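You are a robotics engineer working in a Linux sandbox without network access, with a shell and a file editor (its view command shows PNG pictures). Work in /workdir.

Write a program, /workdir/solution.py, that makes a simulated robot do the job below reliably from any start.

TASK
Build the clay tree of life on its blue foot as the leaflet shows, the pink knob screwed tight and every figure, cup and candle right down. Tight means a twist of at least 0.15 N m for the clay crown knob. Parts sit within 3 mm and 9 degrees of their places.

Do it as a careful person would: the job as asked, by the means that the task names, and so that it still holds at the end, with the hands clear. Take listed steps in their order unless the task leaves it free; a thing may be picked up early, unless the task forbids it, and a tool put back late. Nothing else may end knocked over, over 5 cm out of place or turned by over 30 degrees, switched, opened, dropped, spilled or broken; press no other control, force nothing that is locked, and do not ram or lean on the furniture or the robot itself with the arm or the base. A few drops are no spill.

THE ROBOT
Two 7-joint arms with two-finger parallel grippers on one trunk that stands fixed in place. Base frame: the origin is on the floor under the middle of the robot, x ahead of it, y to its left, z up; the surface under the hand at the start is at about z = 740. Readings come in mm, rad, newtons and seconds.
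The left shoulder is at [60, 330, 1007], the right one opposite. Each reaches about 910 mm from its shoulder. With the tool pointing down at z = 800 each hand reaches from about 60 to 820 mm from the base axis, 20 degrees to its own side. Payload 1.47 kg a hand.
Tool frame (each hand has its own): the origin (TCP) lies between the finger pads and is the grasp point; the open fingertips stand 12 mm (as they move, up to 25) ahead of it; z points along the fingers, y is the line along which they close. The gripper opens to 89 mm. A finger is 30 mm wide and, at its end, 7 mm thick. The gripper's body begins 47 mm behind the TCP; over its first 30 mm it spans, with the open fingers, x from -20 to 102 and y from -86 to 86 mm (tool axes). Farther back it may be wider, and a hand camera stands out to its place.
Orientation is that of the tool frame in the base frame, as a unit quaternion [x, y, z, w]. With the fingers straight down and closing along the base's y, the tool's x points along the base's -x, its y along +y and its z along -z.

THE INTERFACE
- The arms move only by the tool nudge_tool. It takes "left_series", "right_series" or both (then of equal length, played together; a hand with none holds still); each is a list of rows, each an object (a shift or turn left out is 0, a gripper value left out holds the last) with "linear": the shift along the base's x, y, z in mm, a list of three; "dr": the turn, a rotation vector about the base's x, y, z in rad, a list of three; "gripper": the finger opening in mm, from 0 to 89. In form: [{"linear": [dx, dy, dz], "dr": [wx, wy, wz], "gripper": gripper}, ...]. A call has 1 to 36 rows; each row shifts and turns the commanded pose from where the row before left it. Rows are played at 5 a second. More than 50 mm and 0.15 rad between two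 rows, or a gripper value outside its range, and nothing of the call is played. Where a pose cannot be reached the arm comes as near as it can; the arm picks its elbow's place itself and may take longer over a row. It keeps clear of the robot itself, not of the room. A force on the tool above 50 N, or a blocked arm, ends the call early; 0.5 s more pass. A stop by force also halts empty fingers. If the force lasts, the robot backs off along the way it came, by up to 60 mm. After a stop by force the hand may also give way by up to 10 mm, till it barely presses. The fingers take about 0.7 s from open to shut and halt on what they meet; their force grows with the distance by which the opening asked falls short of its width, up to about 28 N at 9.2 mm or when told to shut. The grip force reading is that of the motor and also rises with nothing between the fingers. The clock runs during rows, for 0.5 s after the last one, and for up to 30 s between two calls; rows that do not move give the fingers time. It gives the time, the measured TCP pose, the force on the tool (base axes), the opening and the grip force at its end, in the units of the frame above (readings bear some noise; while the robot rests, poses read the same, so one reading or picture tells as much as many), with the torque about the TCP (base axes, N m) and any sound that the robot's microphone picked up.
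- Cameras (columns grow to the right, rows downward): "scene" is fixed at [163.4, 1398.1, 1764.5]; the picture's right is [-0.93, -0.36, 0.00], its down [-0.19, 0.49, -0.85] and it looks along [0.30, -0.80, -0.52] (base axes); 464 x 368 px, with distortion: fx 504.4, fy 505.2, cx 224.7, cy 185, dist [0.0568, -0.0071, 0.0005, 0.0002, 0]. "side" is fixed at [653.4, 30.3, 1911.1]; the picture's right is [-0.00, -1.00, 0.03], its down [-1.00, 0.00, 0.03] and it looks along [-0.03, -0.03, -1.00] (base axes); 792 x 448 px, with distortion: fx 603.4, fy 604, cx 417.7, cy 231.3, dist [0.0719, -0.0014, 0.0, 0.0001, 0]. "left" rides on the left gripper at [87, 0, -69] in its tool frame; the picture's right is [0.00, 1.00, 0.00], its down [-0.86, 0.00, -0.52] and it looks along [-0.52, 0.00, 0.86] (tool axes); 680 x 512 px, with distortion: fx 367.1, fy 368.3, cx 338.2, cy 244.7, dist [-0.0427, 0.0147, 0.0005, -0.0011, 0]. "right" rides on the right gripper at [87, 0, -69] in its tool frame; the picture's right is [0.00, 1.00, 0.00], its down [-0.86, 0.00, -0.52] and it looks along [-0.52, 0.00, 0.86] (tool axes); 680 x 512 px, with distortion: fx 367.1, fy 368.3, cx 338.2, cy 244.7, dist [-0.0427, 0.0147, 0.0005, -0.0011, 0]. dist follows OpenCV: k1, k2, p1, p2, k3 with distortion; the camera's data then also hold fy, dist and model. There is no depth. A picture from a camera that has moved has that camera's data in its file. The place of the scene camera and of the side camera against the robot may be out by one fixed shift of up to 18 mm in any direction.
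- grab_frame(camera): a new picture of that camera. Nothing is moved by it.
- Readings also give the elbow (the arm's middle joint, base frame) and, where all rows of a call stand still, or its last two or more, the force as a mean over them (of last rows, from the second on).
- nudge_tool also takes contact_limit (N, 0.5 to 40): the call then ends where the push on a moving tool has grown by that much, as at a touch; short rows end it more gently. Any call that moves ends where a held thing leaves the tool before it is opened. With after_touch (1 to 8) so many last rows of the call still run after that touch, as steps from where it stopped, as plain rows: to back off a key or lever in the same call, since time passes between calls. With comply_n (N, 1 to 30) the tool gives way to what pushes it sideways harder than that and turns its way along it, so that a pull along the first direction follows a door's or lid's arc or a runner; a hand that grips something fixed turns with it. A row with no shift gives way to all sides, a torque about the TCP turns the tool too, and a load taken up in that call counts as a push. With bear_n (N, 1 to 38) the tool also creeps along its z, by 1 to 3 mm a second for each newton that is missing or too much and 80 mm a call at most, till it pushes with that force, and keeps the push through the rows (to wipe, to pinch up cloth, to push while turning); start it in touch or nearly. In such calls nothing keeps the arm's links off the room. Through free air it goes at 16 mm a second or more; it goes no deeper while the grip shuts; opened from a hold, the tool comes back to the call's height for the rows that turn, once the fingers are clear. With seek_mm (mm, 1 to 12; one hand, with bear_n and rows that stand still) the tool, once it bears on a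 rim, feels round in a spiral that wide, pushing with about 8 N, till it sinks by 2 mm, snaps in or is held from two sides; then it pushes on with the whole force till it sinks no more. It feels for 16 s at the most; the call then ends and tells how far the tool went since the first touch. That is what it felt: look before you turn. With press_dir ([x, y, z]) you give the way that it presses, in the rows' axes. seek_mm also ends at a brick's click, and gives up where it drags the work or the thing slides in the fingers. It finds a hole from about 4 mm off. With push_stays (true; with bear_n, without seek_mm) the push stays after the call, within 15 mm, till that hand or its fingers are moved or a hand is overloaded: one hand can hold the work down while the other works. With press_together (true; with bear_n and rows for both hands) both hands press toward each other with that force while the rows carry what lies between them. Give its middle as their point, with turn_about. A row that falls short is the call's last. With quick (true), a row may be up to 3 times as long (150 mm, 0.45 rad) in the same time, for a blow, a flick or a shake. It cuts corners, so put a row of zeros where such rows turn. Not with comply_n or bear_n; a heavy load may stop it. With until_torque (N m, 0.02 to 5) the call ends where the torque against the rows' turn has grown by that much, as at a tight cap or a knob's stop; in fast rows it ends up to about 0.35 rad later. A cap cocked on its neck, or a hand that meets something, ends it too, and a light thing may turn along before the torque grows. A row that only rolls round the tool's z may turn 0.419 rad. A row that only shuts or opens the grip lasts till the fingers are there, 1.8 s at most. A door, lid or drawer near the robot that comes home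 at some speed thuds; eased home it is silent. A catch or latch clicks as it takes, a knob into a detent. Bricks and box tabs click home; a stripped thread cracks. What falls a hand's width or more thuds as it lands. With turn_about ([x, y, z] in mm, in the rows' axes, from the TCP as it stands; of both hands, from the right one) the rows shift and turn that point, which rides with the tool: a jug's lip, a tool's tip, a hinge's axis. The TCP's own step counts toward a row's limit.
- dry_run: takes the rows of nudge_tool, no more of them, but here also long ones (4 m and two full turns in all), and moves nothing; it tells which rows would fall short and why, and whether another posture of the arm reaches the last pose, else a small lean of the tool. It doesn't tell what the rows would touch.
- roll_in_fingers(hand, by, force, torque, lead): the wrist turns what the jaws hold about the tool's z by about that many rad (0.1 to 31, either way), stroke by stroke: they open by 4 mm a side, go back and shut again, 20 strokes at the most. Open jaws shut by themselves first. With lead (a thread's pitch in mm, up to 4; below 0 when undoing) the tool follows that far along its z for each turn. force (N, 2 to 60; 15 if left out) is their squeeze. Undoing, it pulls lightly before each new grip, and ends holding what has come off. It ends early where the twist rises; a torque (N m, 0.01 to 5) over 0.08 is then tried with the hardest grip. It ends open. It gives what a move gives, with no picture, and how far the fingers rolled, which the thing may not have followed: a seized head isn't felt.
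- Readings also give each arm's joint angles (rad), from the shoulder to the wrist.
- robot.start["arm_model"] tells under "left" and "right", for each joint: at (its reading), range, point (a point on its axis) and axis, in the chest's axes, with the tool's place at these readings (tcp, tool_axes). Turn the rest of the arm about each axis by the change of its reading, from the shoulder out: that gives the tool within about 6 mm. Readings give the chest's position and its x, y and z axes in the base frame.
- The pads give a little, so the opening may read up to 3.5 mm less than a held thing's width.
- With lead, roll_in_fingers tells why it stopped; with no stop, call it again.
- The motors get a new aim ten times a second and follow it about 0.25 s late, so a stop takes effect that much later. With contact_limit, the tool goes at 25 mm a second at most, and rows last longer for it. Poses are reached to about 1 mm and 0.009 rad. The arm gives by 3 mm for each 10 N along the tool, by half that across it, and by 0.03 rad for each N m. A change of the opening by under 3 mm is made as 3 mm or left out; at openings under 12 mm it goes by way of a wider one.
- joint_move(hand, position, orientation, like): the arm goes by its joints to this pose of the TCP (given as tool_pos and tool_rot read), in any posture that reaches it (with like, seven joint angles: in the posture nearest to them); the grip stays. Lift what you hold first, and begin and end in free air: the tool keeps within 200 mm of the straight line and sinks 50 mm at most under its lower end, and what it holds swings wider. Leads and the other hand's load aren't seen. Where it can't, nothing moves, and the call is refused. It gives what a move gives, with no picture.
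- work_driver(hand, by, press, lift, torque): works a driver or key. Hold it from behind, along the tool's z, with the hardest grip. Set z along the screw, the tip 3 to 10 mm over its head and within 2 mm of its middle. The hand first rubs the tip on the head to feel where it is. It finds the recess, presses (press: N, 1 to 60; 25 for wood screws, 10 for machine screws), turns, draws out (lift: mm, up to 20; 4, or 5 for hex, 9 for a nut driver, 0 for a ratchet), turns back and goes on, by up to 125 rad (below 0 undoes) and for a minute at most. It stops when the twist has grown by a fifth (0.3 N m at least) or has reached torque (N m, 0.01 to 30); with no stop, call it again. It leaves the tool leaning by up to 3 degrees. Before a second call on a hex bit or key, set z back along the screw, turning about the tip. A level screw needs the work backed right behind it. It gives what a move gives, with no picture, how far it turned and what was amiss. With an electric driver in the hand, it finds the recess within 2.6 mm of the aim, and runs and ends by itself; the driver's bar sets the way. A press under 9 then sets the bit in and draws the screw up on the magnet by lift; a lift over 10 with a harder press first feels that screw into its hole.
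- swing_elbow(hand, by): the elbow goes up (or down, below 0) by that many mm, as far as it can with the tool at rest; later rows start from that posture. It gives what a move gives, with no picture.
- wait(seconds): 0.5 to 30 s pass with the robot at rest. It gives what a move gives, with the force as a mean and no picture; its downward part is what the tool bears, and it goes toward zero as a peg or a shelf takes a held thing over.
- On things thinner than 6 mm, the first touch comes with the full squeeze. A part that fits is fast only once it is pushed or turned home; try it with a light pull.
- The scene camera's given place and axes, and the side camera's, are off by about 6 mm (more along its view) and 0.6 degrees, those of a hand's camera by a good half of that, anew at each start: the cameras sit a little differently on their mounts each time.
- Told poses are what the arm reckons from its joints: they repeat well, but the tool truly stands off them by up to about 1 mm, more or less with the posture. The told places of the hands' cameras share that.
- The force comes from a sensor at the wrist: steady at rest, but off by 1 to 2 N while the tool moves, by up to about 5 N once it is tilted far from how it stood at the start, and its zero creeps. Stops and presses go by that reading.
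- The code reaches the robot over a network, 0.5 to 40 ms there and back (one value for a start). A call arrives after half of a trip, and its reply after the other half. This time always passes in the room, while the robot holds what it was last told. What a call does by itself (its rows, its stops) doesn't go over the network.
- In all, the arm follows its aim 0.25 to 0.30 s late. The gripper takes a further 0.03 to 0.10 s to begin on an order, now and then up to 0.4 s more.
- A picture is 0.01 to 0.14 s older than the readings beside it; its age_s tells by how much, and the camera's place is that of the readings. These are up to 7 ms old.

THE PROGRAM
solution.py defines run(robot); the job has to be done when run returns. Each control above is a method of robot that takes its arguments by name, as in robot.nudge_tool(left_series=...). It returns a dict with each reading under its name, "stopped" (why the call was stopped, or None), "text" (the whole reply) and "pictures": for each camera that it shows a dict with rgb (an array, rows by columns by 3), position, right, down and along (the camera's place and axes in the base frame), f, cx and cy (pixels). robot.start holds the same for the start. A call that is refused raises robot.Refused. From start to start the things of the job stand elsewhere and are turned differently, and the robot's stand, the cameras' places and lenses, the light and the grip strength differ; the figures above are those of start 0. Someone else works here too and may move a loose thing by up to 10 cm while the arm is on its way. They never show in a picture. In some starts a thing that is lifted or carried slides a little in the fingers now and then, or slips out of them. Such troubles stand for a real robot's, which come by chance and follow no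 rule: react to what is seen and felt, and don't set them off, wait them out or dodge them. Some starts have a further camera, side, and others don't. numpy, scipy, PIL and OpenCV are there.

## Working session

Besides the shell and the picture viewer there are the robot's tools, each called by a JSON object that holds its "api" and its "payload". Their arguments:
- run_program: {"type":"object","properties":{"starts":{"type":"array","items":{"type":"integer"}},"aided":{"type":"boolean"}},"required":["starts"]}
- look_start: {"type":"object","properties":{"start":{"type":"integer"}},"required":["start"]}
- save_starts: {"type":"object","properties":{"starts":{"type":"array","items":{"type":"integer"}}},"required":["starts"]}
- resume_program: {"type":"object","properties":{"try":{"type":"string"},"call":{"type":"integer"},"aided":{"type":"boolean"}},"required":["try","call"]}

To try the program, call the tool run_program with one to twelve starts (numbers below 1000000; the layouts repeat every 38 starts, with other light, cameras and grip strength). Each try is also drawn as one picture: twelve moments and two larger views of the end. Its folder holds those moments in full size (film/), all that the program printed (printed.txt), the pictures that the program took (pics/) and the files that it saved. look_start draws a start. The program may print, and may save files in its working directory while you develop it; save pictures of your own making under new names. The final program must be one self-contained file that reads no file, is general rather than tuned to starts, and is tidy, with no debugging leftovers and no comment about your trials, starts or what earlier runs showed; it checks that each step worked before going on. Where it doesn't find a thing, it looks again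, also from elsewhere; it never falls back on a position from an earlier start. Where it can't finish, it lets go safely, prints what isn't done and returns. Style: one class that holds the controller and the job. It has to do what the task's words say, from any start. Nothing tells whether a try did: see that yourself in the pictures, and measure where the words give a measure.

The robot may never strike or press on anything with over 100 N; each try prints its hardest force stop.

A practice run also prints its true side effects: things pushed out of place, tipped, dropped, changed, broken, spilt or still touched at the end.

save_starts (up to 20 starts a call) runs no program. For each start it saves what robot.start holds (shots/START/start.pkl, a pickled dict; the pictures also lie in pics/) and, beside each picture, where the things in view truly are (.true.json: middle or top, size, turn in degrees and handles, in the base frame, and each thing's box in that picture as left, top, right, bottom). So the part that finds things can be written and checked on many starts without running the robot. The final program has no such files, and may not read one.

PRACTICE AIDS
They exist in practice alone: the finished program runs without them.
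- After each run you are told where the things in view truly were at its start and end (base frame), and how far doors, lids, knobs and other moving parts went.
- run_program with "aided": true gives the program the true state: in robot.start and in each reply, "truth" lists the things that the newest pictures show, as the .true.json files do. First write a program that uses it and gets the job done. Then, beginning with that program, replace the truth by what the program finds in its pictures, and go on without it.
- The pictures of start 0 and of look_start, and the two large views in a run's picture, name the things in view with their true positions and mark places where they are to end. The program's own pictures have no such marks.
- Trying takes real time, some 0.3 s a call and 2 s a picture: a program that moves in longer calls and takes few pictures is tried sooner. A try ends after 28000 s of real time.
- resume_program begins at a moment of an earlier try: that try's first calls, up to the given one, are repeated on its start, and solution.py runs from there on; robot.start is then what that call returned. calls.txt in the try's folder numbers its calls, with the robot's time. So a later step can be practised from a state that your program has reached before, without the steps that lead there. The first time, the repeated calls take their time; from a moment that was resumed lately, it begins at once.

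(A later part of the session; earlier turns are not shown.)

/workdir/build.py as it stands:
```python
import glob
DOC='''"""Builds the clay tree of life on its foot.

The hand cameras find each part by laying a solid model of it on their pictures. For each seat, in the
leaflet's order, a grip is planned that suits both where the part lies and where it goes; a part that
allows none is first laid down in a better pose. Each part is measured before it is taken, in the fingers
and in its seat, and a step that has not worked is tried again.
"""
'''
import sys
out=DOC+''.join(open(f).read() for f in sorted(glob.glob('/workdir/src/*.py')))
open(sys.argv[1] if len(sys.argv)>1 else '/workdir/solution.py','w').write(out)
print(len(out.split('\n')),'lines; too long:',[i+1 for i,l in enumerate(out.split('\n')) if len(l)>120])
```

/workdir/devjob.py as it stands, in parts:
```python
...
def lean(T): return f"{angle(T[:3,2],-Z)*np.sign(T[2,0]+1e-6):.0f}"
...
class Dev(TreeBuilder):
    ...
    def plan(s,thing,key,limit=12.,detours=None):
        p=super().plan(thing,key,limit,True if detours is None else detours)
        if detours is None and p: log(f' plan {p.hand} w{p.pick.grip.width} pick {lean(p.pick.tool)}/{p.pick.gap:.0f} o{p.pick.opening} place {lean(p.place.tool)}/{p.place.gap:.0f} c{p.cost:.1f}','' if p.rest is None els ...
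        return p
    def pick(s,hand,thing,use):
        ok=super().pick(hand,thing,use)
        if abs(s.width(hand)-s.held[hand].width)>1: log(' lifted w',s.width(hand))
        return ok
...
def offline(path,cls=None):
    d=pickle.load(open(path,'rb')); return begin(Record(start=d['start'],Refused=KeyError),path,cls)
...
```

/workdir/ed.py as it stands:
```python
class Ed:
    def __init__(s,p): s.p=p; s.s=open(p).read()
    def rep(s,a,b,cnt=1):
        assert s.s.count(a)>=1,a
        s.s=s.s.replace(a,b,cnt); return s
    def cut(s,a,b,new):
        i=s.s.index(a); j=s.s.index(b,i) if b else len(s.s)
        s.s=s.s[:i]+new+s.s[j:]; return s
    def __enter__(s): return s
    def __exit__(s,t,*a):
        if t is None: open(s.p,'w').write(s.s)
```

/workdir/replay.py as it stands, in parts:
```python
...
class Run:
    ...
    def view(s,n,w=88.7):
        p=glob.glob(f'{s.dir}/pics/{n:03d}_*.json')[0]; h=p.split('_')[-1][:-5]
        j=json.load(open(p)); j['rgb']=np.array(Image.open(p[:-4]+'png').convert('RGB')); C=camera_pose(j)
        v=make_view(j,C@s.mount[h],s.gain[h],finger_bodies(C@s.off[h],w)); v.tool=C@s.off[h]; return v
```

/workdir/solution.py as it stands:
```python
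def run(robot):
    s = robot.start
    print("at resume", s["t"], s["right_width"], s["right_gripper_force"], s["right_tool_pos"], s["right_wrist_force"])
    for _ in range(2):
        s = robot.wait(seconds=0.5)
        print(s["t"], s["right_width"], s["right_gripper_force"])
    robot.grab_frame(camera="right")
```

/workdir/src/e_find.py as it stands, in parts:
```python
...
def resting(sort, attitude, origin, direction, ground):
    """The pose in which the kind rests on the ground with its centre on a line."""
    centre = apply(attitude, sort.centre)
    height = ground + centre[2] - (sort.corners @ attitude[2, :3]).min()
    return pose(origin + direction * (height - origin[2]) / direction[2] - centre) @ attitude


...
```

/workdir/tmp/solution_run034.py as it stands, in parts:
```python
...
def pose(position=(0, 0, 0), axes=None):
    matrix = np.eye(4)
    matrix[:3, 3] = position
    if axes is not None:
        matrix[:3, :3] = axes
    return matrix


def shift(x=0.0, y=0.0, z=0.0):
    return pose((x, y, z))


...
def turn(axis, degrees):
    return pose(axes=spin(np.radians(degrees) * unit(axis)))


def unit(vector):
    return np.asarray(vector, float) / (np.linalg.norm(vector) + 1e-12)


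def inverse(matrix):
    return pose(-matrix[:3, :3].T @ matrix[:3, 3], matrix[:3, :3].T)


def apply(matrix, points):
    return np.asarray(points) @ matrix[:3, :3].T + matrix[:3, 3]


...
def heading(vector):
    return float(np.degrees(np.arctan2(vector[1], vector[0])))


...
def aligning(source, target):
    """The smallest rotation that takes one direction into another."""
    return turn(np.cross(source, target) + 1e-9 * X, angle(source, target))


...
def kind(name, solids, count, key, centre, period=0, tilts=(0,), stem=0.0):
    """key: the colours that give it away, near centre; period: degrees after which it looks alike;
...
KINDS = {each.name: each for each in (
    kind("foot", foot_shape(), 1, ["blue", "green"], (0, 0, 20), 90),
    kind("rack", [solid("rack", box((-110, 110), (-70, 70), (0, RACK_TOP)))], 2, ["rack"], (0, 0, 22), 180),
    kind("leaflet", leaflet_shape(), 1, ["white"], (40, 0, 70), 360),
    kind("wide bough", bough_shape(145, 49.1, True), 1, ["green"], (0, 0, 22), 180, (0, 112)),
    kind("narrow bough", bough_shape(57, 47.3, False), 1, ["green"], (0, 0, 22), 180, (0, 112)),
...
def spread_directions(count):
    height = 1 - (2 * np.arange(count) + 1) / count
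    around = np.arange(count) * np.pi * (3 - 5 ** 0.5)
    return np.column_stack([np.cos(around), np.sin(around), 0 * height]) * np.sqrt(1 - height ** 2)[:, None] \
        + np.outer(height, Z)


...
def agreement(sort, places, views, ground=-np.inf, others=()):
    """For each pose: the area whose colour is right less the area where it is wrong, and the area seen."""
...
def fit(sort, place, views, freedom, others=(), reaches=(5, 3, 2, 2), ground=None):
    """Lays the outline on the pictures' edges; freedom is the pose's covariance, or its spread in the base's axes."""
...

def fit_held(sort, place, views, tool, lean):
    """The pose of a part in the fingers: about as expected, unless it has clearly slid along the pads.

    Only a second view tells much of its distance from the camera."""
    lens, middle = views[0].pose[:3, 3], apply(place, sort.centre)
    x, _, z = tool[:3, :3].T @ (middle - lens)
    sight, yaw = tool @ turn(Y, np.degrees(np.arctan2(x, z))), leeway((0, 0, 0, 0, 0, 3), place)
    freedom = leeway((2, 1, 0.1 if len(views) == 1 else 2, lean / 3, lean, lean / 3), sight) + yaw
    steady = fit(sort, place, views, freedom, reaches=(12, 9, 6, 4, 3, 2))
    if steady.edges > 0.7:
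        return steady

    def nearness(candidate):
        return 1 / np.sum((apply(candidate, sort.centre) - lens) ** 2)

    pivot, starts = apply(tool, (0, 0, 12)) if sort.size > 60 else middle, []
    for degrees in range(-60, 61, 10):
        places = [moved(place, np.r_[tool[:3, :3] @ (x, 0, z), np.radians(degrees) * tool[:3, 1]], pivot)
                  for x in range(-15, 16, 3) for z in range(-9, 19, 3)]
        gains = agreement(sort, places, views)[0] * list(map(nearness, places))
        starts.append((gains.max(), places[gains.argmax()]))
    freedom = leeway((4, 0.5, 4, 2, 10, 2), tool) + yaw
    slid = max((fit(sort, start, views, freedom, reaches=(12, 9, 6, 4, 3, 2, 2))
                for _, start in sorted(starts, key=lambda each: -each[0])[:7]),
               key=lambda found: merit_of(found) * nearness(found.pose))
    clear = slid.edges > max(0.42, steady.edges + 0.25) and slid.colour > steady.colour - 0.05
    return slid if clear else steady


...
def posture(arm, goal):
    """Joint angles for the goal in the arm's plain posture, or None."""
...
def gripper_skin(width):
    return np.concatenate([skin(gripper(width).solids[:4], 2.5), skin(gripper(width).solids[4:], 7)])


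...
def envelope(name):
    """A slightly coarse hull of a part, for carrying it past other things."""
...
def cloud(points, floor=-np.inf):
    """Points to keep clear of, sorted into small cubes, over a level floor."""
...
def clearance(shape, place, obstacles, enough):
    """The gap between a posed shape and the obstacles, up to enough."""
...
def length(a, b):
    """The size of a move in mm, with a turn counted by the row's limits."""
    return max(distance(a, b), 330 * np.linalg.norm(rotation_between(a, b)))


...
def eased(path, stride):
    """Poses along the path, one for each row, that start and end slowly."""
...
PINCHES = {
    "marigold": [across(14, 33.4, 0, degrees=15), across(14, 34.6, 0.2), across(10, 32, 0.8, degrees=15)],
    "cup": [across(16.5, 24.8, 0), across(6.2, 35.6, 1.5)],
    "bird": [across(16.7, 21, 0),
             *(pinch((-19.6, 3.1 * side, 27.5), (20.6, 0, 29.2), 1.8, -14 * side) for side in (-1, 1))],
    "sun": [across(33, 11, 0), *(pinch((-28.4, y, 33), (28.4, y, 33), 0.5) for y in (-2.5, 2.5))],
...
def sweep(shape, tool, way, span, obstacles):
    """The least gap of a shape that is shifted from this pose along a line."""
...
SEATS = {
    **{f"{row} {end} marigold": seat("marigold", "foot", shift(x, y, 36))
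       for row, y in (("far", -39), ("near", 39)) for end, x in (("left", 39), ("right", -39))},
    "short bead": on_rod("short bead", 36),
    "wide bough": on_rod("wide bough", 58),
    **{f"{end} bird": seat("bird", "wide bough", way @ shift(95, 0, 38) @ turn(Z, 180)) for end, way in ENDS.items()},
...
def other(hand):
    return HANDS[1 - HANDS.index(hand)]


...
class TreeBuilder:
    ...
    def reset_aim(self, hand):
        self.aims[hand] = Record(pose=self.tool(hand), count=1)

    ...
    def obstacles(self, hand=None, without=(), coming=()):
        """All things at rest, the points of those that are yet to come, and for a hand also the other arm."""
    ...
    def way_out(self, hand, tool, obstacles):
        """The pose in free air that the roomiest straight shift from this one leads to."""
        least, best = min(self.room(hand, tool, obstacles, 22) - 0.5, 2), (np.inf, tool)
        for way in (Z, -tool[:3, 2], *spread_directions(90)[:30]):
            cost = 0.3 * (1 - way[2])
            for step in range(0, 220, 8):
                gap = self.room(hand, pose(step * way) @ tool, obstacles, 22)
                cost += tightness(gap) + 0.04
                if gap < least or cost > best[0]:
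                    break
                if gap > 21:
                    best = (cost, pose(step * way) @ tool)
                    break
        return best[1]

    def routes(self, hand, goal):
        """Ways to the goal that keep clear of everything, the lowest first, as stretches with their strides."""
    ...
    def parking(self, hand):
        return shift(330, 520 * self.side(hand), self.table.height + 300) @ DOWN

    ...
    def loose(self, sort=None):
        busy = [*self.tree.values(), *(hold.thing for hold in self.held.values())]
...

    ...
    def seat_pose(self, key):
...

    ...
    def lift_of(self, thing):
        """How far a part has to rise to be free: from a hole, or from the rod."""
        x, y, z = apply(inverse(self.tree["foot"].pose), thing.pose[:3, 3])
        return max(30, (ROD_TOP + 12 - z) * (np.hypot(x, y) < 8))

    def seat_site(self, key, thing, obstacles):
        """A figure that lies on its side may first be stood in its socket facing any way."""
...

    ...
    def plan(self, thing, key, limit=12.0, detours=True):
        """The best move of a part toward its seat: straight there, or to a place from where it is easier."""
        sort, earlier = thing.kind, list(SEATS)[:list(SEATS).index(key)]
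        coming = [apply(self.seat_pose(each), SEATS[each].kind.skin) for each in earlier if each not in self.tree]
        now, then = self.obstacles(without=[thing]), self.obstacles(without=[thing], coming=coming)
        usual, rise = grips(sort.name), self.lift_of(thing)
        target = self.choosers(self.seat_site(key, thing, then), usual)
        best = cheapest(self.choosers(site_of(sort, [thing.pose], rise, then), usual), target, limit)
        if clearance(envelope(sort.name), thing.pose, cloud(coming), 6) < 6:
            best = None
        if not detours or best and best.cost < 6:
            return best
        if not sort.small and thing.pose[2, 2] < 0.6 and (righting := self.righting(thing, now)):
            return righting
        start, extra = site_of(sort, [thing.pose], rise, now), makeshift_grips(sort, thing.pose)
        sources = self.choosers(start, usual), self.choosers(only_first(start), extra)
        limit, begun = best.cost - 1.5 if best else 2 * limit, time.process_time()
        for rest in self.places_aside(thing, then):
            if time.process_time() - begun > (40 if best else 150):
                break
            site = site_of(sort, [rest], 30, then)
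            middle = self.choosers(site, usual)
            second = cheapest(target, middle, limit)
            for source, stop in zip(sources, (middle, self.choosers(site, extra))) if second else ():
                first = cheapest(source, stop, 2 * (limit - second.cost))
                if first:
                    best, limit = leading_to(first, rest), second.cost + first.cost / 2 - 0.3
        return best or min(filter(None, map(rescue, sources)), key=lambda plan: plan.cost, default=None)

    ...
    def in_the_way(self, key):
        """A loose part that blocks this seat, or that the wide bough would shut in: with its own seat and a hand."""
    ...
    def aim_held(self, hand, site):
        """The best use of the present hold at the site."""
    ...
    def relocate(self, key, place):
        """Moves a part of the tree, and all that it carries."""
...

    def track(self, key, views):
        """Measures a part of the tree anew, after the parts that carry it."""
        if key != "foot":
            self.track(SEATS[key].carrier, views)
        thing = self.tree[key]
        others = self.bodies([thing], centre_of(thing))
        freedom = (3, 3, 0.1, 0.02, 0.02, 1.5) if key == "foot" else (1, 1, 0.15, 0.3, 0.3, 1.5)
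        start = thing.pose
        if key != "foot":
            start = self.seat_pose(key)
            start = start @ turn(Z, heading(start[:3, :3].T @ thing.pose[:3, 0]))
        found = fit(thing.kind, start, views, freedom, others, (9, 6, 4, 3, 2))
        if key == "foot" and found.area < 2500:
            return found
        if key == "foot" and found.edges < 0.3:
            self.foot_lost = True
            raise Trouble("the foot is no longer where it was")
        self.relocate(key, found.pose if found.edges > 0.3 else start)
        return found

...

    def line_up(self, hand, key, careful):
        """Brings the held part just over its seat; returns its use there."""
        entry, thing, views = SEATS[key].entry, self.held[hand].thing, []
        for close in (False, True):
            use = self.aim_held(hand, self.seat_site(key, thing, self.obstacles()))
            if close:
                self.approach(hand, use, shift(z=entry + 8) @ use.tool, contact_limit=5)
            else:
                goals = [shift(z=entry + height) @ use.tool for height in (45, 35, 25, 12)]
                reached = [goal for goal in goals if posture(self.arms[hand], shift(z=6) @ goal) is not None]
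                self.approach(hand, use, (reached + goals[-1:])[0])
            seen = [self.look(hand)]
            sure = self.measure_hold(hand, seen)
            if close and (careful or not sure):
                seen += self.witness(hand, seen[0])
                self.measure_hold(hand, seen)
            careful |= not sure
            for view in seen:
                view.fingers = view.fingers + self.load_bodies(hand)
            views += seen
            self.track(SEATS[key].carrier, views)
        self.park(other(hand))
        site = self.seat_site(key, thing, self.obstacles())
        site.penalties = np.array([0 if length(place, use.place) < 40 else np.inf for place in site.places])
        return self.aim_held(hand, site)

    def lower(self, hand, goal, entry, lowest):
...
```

{"api": "resume_program", "payload": {"try": "034_start123", "call": 784}}

```text
start 123: the program ran to its end; ended at 1268 s after 3 calls; force stops 0; side effects: tree cup3 is still touched; picture: runs/035_start123/film.png
truly, at the start (base frame, mm): short trunk bead middle [519.0, -193.0, 751.0], turned 8.0 degrees; wide clay bough middle [507.0, 25.0, 765.0], turned -94.0 degrees; tall trunk bead middle [427.0, 34.0, 762.0], turned -64.0 degrees; narrow clay bough middle [479.0, 323.0, 764.0], turned 63.0 degrees; clay marigold middle [520.0, 265.0, 759.0], turned 150.0 degrees; clay candle cup middle [642.0, -111.0, 767.0], turned -94.0 degrees; long candle middle [714.0, -116.0, 783.0], turned -94.0 degrees; clay marigold middle [685.0, 172.0, 759.0], turned 98.0 degrees; clay candle cup middle [638.0, -167.0, 767.0], turned -94.0 degrees; long candle middle [710.0, -172.0, 783.0], turned -94.0 degrees; clay marigold middle [790.0, 344.0, 759.0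], turned 116.0 degrees; clay candle cup middle [634.0, -223.0, 767.0], turned -94.0 degrees; short candle middle [706.0, -228.0, 773.0], turned -94.0 degrees; clay marigold middle [469.0, 445.0, 759.0], turned 178.0 degrees; clay candle cup middle [543.0, -265.0, 758.0], turned -148.0 degrees; short candle middle [702.0, -284.0, 773.0], turned -94.0 degrees
truly, at the end (base frame, mm): short trunk bead middle [651.0, 51.0, 787.0], turned 17.0 degrees; wide clay bough middle [650.0, 50.0, 823.0], turned -90.0 degrees; tall trunk bead middle [650.0, 50.0, 844.0], turned -44.0 degrees; narrow clay bough middle [650.0, 50.0, 890.0], turned 90.0 degrees; clay marigold middle [611.0, 11.0, 782.0], turned 120.0 degrees; clay candle cup middle [642.0, -111.0, 767.0], turned -94.0 degrees; long candle middle [714.0, -116.0, 783.0], turned -94.0 degrees; clay marigold middle [689.0, 11.0, 782.0], turned -150.0 degrees; clay candle cup middle [638.0, -167.0, 767.0], turned -94.0 degrees; long candle middle [710.0, -172.0, 783.0], turned -94.0 degrees; clay marigold middle [612.0, 89.0, 782.0], turned 120.0 degrees; clay candle cup middle [634.0, -223.0, 767.0], turned -94.0 degrees; short candle middle [706.0, -228.0, 773.0], turned -94.0 degrees; clay marigold middle [690.0, 89.0, 782.0], turned 90.0 degrees; clay candle cup middle [542.0, -265.0, 759.0], turned -148.0 degrees; short candle middle [702.0, -284.0, 773.0], turned -94.0 degrees
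at resume 1265.5 30.4 22.6 [543.6, -265.2, 789.7] [0.5, -0.2, 0.7]
1266.5 30.4 23.0
1267.5 30.4 22.7
```

View /workdir/tmp/a.png

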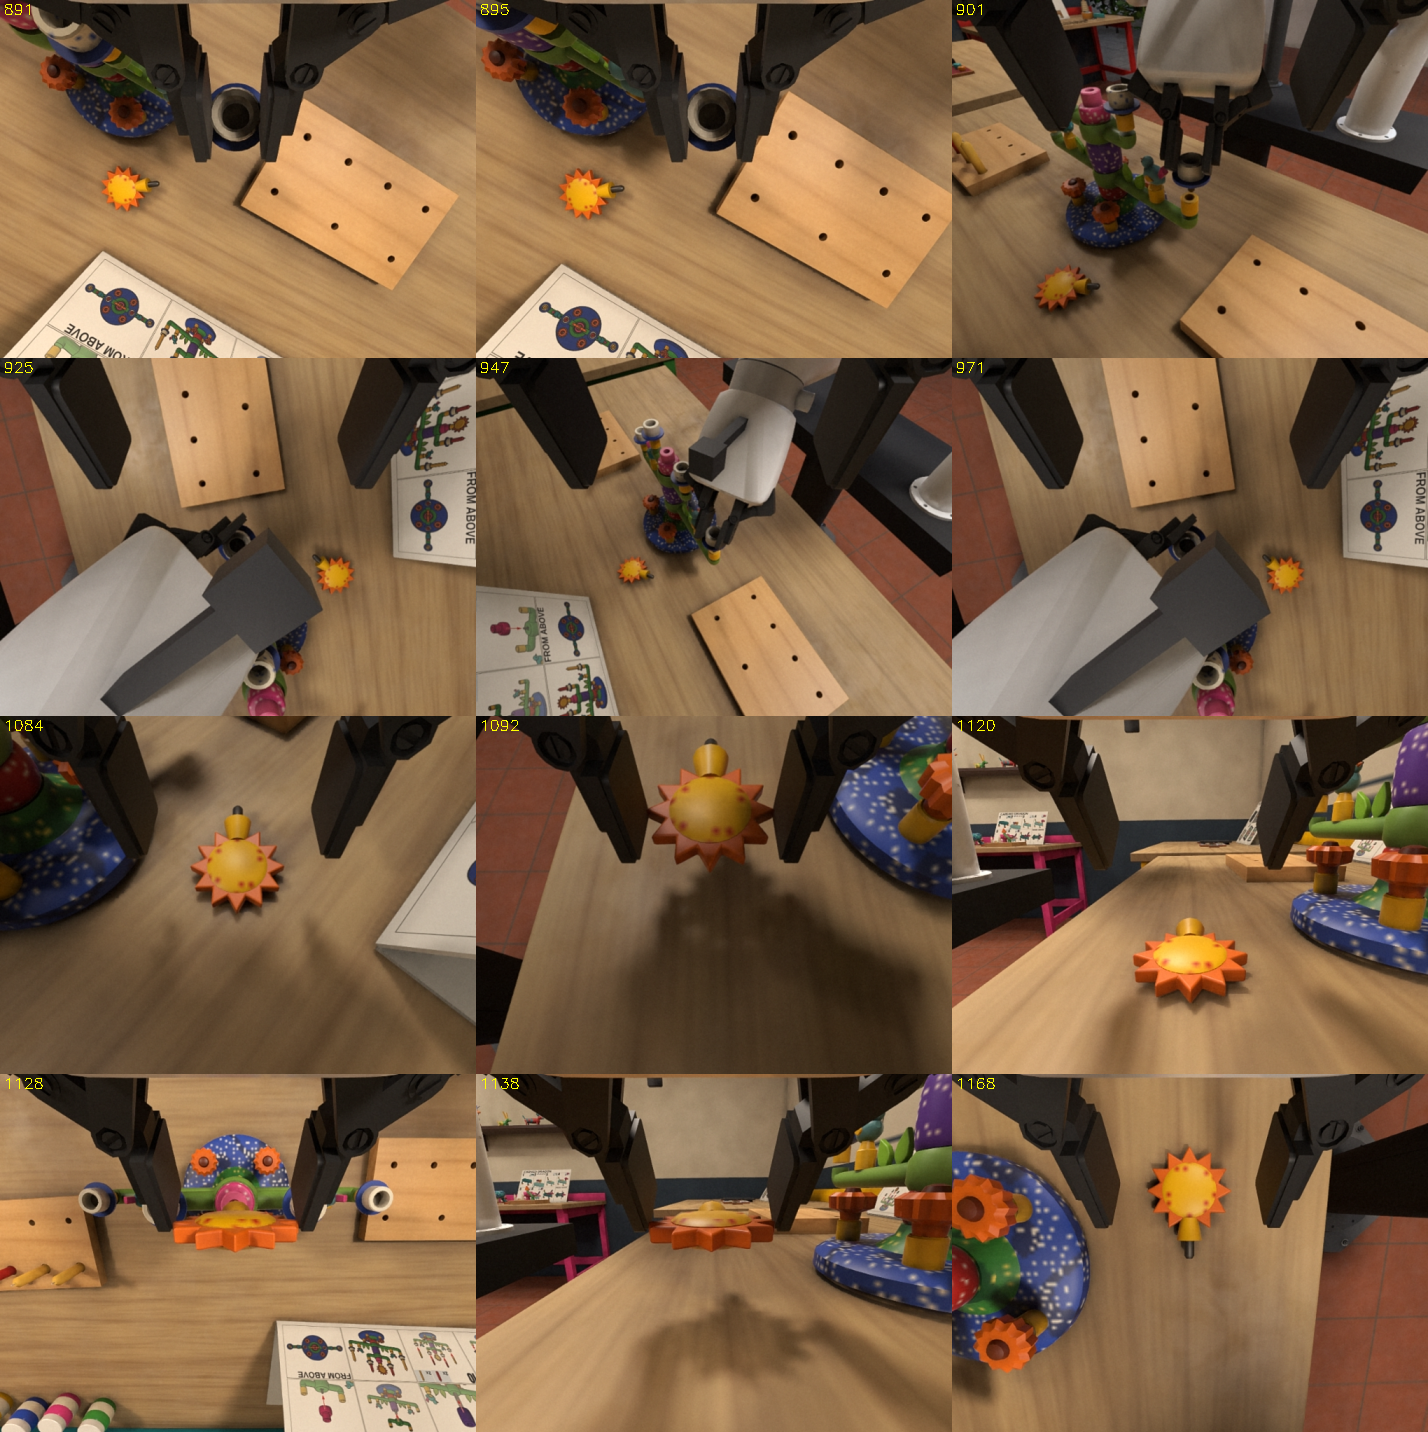

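```bash
cd /workdir && cp tmp/solution_run034.py solution.py && cp -r src tmp/src_run034 && python3 - <<'EOF'
from ed import Ed
with Ed('src/h_job.py') as e:
    e.rep('''        """How far a part has to rise to be free: from a hole, or from the rod."""
        x, y, z = apply(inverse(self.tree["foot"].pose), thing.pose[:3, 3])
''','''        """How far a part is lifted: free of a hole or of the rod, but not against the wide bough."""
        x, y, z = apply(inverse(self.tree["foot"].pose), thing.pose[:3, 3])
        bough = self.tree.get("wide bough")
        if bough and thing.pose[2, 3] < bough.pose[2, 3] and sweep(
                envelope(thing.kind.name), thing.pose, Z, 30, cloud([apply(bough.pose, bough.kind.skin)])) < 4:
            return 17
''')
    e.rep('''        if clearance(envelope(sort.name), thing.pose, cloud(coming), 6) < 6:''',
          '''        if sweep(envelope(sort.name), thing.pose, Z, rise, cloud(coming)) < 6:''')
    e.rep('''*spread_directions(90)[:30]''','''*spread_directions(90)[:44]''')
    e.rep('''        found = fit(thing.kind, start, views, freedom, others, (9, 6, 4, 3, 2))
        if key == "foot" and found.area < 2500:
            return found
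''','''        found = fit(thing.kind, start, views, freedom, others, (9, 6, 4, 3, 2))
        if key == "wide bough" and found.edges < 0.3 and (turned := swivelled(thing.kind, start, views, others)):
            self.relocate("foot", turned.pose @ inverse(start) @ self.tree["foot"].pose)
            found = turned
        if key == "foot" and found.area < 2500:
            return found
''')
    e.rep('''    def line_up(self, hand, key, careful):
        """Brings the held part just over its seat; returns its use there."""
        entry, thing, views = SEATS[key].entry, self.held[hand].thing, []
        for close in (False, True):
            use = self.aim_held(hand, self.seat_site(key, thing, self.obstacles()))
''','''    def aim_at_seat(self, hand, key, last, penalty):
        """The best use of the present hold at the seat, with a penalty for turning away from the last use."""
        site = self.seat_site(key, self.held[hand].thing, self.obstacles())
        if last:
            same = [length(place, last.place) < 80 for place in site.places]
            site.penalties = np.where(same, 0, site.penalties + penalty)
        return self.aim_held(hand, site)

    def line_up(self, hand, key, careful):
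        """Brings the held part just over its seat; returns its use there."""
        entry, use, views = SEATS[key].entry, None, []
        for close in (False, True):
            use = self.aim_at_seat(hand, key, use, 1)
''')
    e.rep('''        site = self.seat_site(key, thing, self.obstacles())
        site.penalties = np.array([0 if length(place, use.place) < 40 else np.inf for place in site.places])
        return self.aim_held(hand, site)
''','''        return self.aim_at_seat(hand, key, use, np.inf)
''')
    e.rep('''            same = [length(place, last.place) < 80 for place in site.places]
            site.penalties = np.where(same, 0, site.penalties + penalty)
''','''            site.penalties += penalty
            site.penalties[np.argmin([length(place, last.place) for place in site.places])] = 0
''')
with Ed('src/e_find.py') as e:
    e.rep('''def fit_held(''','''def swivelled(sort, place, views, others):
    """The thing as the views clearly show it when it has been turned a little about its axis, or None."""
    places = [place @ turn(Z, degrees) for degrees in range(-24, 25, 2)]
    best = places[agreement(sort, places, views, others=others)[0].argmax()]
    found = fit(sort, best, views, (4, 4, 0.1, 0.02, 0.02, 3), others, (12, 9, 6, 4, 3, 2))
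    return found if found.edges > 0.6 and found.colour > 0.3 and found.area > 300 else None


def fit_held(''')
EOF
cat > t51.py <<'EOF'
from replay import *
import time
r=Run('034_start123'); W=KINDS['wide bough']
V=[r.view(1022,24),r.view(1026,24)]
P=shift(650,50,740)@turn(Z,90)
others=[(KINDS['narrow bough'].solids,P@shift(z=126)),(KINDS['cup'].solids,P@shift(57,0,174)),(KINDS['bird'].solids,P@shift(95,0,96)@turn(Z,180)),(KINDS['tall bead'].solids,P@shift(z=82))]
for vs in (V[:1],V,[r.view(1052)],[r.view(1060)]):
    t=time.time(); f=swivelled(W,P@shift(z=58),vs,others)
    print(f and (f.pose[:3,3],round(heading(f.pose[:3,0]),1),apply(f.pose,(145,0,0)),f'e{f.edges:.2f} c{f.colour:.2f} a{f.area:.0f}'),round(time.time()-t,2))
EOF
python3 t51.py; ls runs/*_start{9,47,85}/state*.pkl 2>/dev/null | head -40 | tr '\n' ' '; grep "^==" runs/*_start47/log.txt | cut -c1-90 | head -40
```

```text
None 0.2
(array([647.9,  48.3, 798. ]), 84.0, array([663.2, 192.5, 798. ]), 'e0.67 c0.34 a594') 0.39
(array([644.7,  48.7, 798. ]), 82.6, array([663.4, 192.5, 798. ]), 'e0.93 c0.76 a3086') 0.13
(array([644.8,  49.3, 798. ]), 82.7, array([663.4, 193.1, 798. ]), 'e0.82 c0.60 a3850') 0.11
runs/022_start47/state107.pkl runs/022_start47/state147.pkl runs/022_start47/state177.pkl runs/022_start47/state211.pkl runs/022_start47/state261.pkl runs/022_start47/state264.pkl runs/022_start47/state38.pkl runs/022_start47/state71.pkl runs/023_start85/state1023.pkl runs/023_start85/state1059.pkl runs/023_start85/state107.pkl runs/023_start85/state1095.pkl runs/023_start85/state1116.pkl runs/023_start85/state118.pkl runs/023_start85/state125.pkl runs/023_start85/state151.pkl runs/023_start85/state190.pkl runs/023_start85/state224.pkl runs/023_start85/state262.pkl runs/023_start85/state317.pkl runs/023_start85/state374.pkl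 runs/023_start85/state38.pkl runs/023_start85/state403.pkl runs/023_start85/state443.pkl runs/023_start85/state473.pkl runs/023_start85/state521.pkl runs/023_start85/state567.pkl runs/023_start85/state614.pkl runs/023_start85/state656.pkl runs/023_start85/state683.pkl runs/023_start85/state71.pkl runs/023_start85/state717.pkl runs/023_start85/state736.pkl runs/023_start85/state772.pkl runs/023_start85/state806.pkl runs/023_start85/state840.pkl runs/023_start85/state866.pkl runs/023_start85/state916.pkl runs/023_start85/state952.pkl runs/023_start85/state988.pkl == call 38 t82 cpu41 wall65 far left marigold
== call 71 t120 cpu44 wall104 far right marigold
== call 107 t172 cpu53 wall156 near left marigold
== call 147 t235 cpu56 wall222 near right marigold
== call 177 t304 cpu77 wall282 near right marigold
== call 211 t345 cpu79 wall323 short bead
== call 261 t408 cpu84 wall396 short bead
== call 261 t408 cpu92 wall396 short bead
== call 261 t408 cpu99 wall396 short bead
== call 261 t408 cpu106 wall396 short bead
== call 261 t408 cpu113 wall396 short bead
== call 261 t408 cpu120 wall396 short bead
== call 261 t408 cpu127 wall396 short bead
== call 261 t408 cpu134 wall396 short bead
== call 261 t408 cpu141 wall396 short bead
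== call 261 t408 cpu148 wall396 short bead
== call 261 t408 cpu155 wall396 short bead
== call 264 t445 cpu162 wall420 END todo ['short bead', 'wide bough', 'left bird', 'right 
```

```bash
cd /workdir && cat >> t51.py <<'EOF'
for fr,rs in (((4,4,.1,.02,.02,3),(12,9,6,4,3,2)),((8,8,.1,.02,.02,5),(12,9,6,4,3,2)),((8,8,.1,.02,.02,5),(12,12,9,9,6,4,3,2))):
  for vs in (V[:1],V):
    places=[P@shift(z=58)@turn(Z,d) for d in range(-24,25)]
    g=agreement(W,places,vs,others=others)[0]; f=fit(W,places[g.argmax()],vs,fr,others,rs)
    print(g.argmax()-24,f.pose[:3,3],round(heading(f.pose[:3,0]),1),apply(f.pose,(145,0,0)),f'e{f.edges:.2f} c{f.colour:.2f} a{f.area:.0f}')
EOF
python3 t51.py | tail -6; grep -E "^==|plan|choose" runs/023_start85/log.txt | grep -A2 -E "wide bough|cup$" | cut -c1-110
```

```text
-4 [648.1  48.3 798. ] 84.0 [663.2 192.5 798. ] e0.68 c0.26 a713
-4 [647.9  48.3 798. ] 84.0 [663.2 192.5 798. ] e0.67 c0.34 a594
-4 [654.5  47.8 798. ] 86.6 [663.2 192.5 798. ] e0.64 c-0.07 a951
-4 [650.7  47.9 798. ] 85.1 [663.2 192.4 798. ] e0.65 c0.17 a594
-4 [655.   47.7 798. ] 86.8 [663.2 192.5 798. ] e0.65 c-0.07 a951
-4 [655.1  47.7 798. ] 86.8 [663.2 192.5 798. ] e0.65 c-0.02 a713
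== m216 call 317 t505 cpu100 wall501 wide bough
 plan right w25 pick 0/9 o47 place -0/10 c0.7 
 plan right w25 pick -10/7 o42 place -10/10 c2.7 
--
== m239 call 736 t1256 cpu163 wall1727 upper left cup
 choose right [ 543.6 -265.5  752.5] tilt 0
 plan right w25 pick 30/10 o47 place 30/10 c1.9 
== m239 call 772 t1302 cpu165 wall1793 upper right cup
 choose right [ 634.2 -223.   761.5] tilt 0
 plan right w25 pick 20/10 o47 place 20/10 c1.6 
== m239 call 806 t1340 cpu167 wall1840 lower left cup
 choose right [ 638.1 -167.1  761.5] tilt 0
 plan right w25 pick 0/10 o47 place -0/10 c0.7 
== m239 call 840 t1380 cpu168 wall1876 lower right cup
 choose right [ 642.  -111.3  761.5] tilt 0
 plan right w25 pick -50/1 o42 place -1/10 c4.3 REST [474.3  22.  749.8] t49
== m239 call 866 t1426 cpu179 wall1910 lower right cup
 choose left [474.2  22.4 751.4] tilt 49
 plan left w25 pick 48/10 o47 place 0/9 c1.6 
```

```bash
cd /workdir && python3 - <<'EOF'
from ed import Ed
with Ed('src/e_find.py') as e:
    e.rep('(4, 4, 0.1, 0.02, 0.02, 3), others, (12, 9, 6, 4, 3, 2))','(3, 3, 0.1, 0.02, 0.02, 5), others, (12, 9, 6, 4, 3, 2))')
    e.rep('found.edges > 0.6 and found.colour > 0.3 and found.area > 300','found.edges > 0.55 and found.colour > 0.2 and found.area > 300')
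EOF
python3 t51.py | head -4
cat > t52.py <<'EOF'
from devjob import *
import devjob,time
devjob.log=lambda *a:None
b=offline('runs/023_start85/state317.pkl'); t0=time.time(); o=b.in_the_way('wide bough'); print('in the way',o and (o[0].kind.name,o[0].pose[:3,3],o[1:]),round(time.time()-t0))
def trial(b,t,key):
    rise=b.lift_of(t); p=b.plan(t,key)
    if not p: print(t.kind.name,'rise',rise,'no plan'); return
    h=p.hand; T=shift(z=rise)@p.pick.tool; q=posture(b.arms[h],T); now=dict(b.now); b.now=now
    for hh,TT,w in((h,T,p.pick.grip.width),(other(h),b.parking(other(h)),89)):
        now[hh+'_tool_pos']=TT[:3,3]; now[hh+'_tool_rot']=Rotation.from_matrix(TT[:3,:3]).as_quat(); now[hh+'_joint angles']=posture(b.arms[hh],TT); now[hh+'_width']=w; b.reset_aim(hh)
    part=inverse(p.pick.tool)@p.pick.place; b.held[h]=Record(thing=t,part=part)
    r=next(b.routes(h,shift(z=45)@p.place.tool),None); B=b.tree['wide bough']; kd=cKDTree(apply(B.pose,B.kind.skin))
    tools=[x for s,_ in r or () for x in eased(s,3)][:60]
    print(t.kind.name,'rise',rise,h,lean(p.pick.tool),f'gap{p.pick.gap:.0f} c{p.cost:.1f}','rest' if p.rest is not None else '','route',r and [len(s) for s,_ in r],'part gap',r and round(min(kd.query(apply(x@part,t.kind.skin))[0].min() for x in [T]+tools),1),'hand gap',r and round(min(kd.query(apply(x,gripper_skin(p.pick.grip.width)))[0].min() for x in [T]+tools[::3]),1),'way',r and unit(r[0][0][-1][:3,3]-T[:3,3]),flush=True)
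b=offline('runs/023_start85/state840.pkl'); trial(b,b.loose(KINDS['cup'])[0],'lower right cup')
for name,key,up,x,yaw in(('cup','lower right cup',(0.755,0,.656),130,30),('cup','lower right cup',(0.946,0,-.326),110,200),('sun','sun',(0,1,-.06),125,100)):
    b=offline('runs/023_start85/state840.pkl'); t=b.loose(KINDS[name])[0]
    t.pose=resting(t.kind,turn(Z,yaw)@aligning(up,Z),apply(b.tree['foot'].pose,(x,8,0)),Z,740); trial(b,t,key)
EOF
timeout 550 python3 t52.py
```

```text
None 0.18
(array([648.4,  48.2, 798. ]), 84.1, array([663.2, 192.5, 798. ]), 'e0.67 c0.22 a654') 0.34
(array([644.7,  48.7, 798. ]), 82.6, array([663.4, 192.5, 798. ]), 'e0.93 c0.76 a3086') 0.12
(array([644.8,  49.3, 798. ]), 82.7, array([663.4, 193.1, 798. ]), 'e0.82 c0.60 a3850') 0.11
in the way ('cup', array([ 642. , -111.3,  761.5]), ('lower right cup', 'right')) 13
cup rise 17 right -30 gap1 c4.0 rest route [7, 42] part gap 5.6 hand gap 1.7 way [ 0.  -1.   0.2]
cup rise 17 left 49 gap1 c6.1  route [4, 8, 59] part gap 11.5 hand gap 0.7 way [-1.  -0.1  0.1]
cup rise 17 left 15 gap3 c8.6 rest route [7, 26, 7] part gap 11.1 hand gap 8.4 way [-0.9  0.3  0.2]
sun rise 30 left 30 gap1 c7.3 rest route [7, 41, 7] part gap 18.3 hand gap 9.4 way [-1.   0.3  0.1]
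```

```bash
cd /workdir && sed -i 's/found.edges > 0.55 and found.colour > 0.2 and found.area > 300/found.edges > 0.55 and found.colour > 0 and found.area > 300/' src/e_find.py && python3 t51.py | head -2 && cat > t53.py <<'EOF'
from devjob import *
seen={}
for d in sorted(glob.glob('runs/02[1-9]_start*')+glob.glob('runs/030_start*')):
    st=sorted(glob.glob(d+'/state*.pkl'),key=lambda p:int(p.split('state')[-1][:-4]))
    if st and int(st[0].split('state')[-1][:-4])<70: seen[int(d.split('start')[-1])%38]=st[0]
print(len(seen),'layouts; lacking',sorted(set(range(38))-set(seen)))
for L,p in sorted(seen.items()):
    b=offline(p); C=cloud([apply(b.seat_pose('wide bough'),KINDS['wide bough'].skin)]); out=[]
    for t in b.loose():
        if t.kind.name in PINCHES and t.kind.name not in('marigold','short bead','wide bough'):
            a,c=clearance(envelope(t.kind.name),t.pose,C,10),sweep(envelope(t.kind.name),t.pose,Z,30,C)
            if c<6: out.append(f'{t.kind.name} {a:.0f}/{c:.0f}')
    if out: print(L,out)
EOF
python3 t53.py; python3 build.py; diff solution.py tmp/solution_run034.py | grep '^[<>]'; python3 -m pyflakes solution.py 2>&1 | head
```

```text
(array([648.5,  48.3, 798. ]), 84.2, array([663.2, 192.5, 798. ]), 'e0.68 c0.06 a832') 0.14
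(array([648.4,  48.2, 798. ]), 84.1, array([663.2, 192.5, 798. ]), 'e0.67 c0.22 a654') 0.27
36 layouts; lacking [17, 18]
3 ['cup 10/5']
9 ['cup 10/-4']
22 ['tall bead 10/4']
35 ['long candle -4/-4']
2365 lines; too long: []
< def swivelled(sort, place, views, others):
<     """The thing as the views clearly show it when it has been turned a little about its axis, or None."""
<     places = [place @ turn(Z, degrees) for degrees in range(-24, 25, 2)]
<     best = places[agreement(sort, places, views, others=others)[0].argmax()]
<     found = fit(sort, best, views, (3, 3, 0.1, 0.02, 0.02, 5), others, (12, 9, 6, 4, 3, 2))
<     return found if found.edges > 0.55 and found.colour > 0 and found.area > 300 else None
< 
< 
<         for way in (Z, -tool[:3, 2], *spread_directions(90)[:44]):
>         for way in (Z, -tool[:3, 2], *spread_directions(90)[:30]):
<         """How far a part is lifted: free of a hole or of the rod, but not against the wide bough."""
>         """How far a part has to rise to be free: from a hole, or from the rod."""
<         bough = self.tree.get("wide bough")
<         if bough and thing.pose[2, 3] < bough.pose[2, 3] and sweep(
<                 envelope(thing.kind.name), thing.pose, Z, 30, cloud([apply(bough.pose, bough.kind.skin)])) < 4:
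<             return 17
<         if sweep(envelope(sort.name), thing.pose, Z, rise, cloud(coming)) < 6:
>         if clearance(envelope(sort.name), thing.pose, cloud(coming), 6) < 6:
<         if key == "wide bough" and found.edges < 0.3 and (turned := swivelled(thing.kind, start, views, others)):
<             self.relocate("foot", turned.pose @ inverse(start) @ self.tree["foot"].pose)
<             found = turned
<     def aim_at_seat(self, hand, key, last, penalty):
<         """The best use of the present hold at the seat, with a penalty for turning away from the last use."""
<         site = self.seat_site(key, self.held[hand].thing, self.obstacles())
<         if last:
<             site.penalties += penalty
<             site.penalties[np.argmin([length(place, last.place) for place in site.places])] = 0
<         return self.aim_held(hand, site)
< 
<         entry, use, views = SEATS[key].entry, None, []
>         entry, thing, views = SEATS[key].entry, self.held[hand].thing, []
<             use = self.aim_at_seat(hand, key, use, 1)
>             use = self.aim_held(hand, self.seat_site(key, thing, self.obstacles()))
<         return self.aim_at_seat(hand, key, use, np.inf)
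>         site = self.seat_site(key, thing, self.obstacles())
>         site.penalties = np.array([0 if length(place, use.place) < 40 else np.inf for place in site.places])
>         return self.aim_held(hand, site)
python3.13: No module named pyflakes
```

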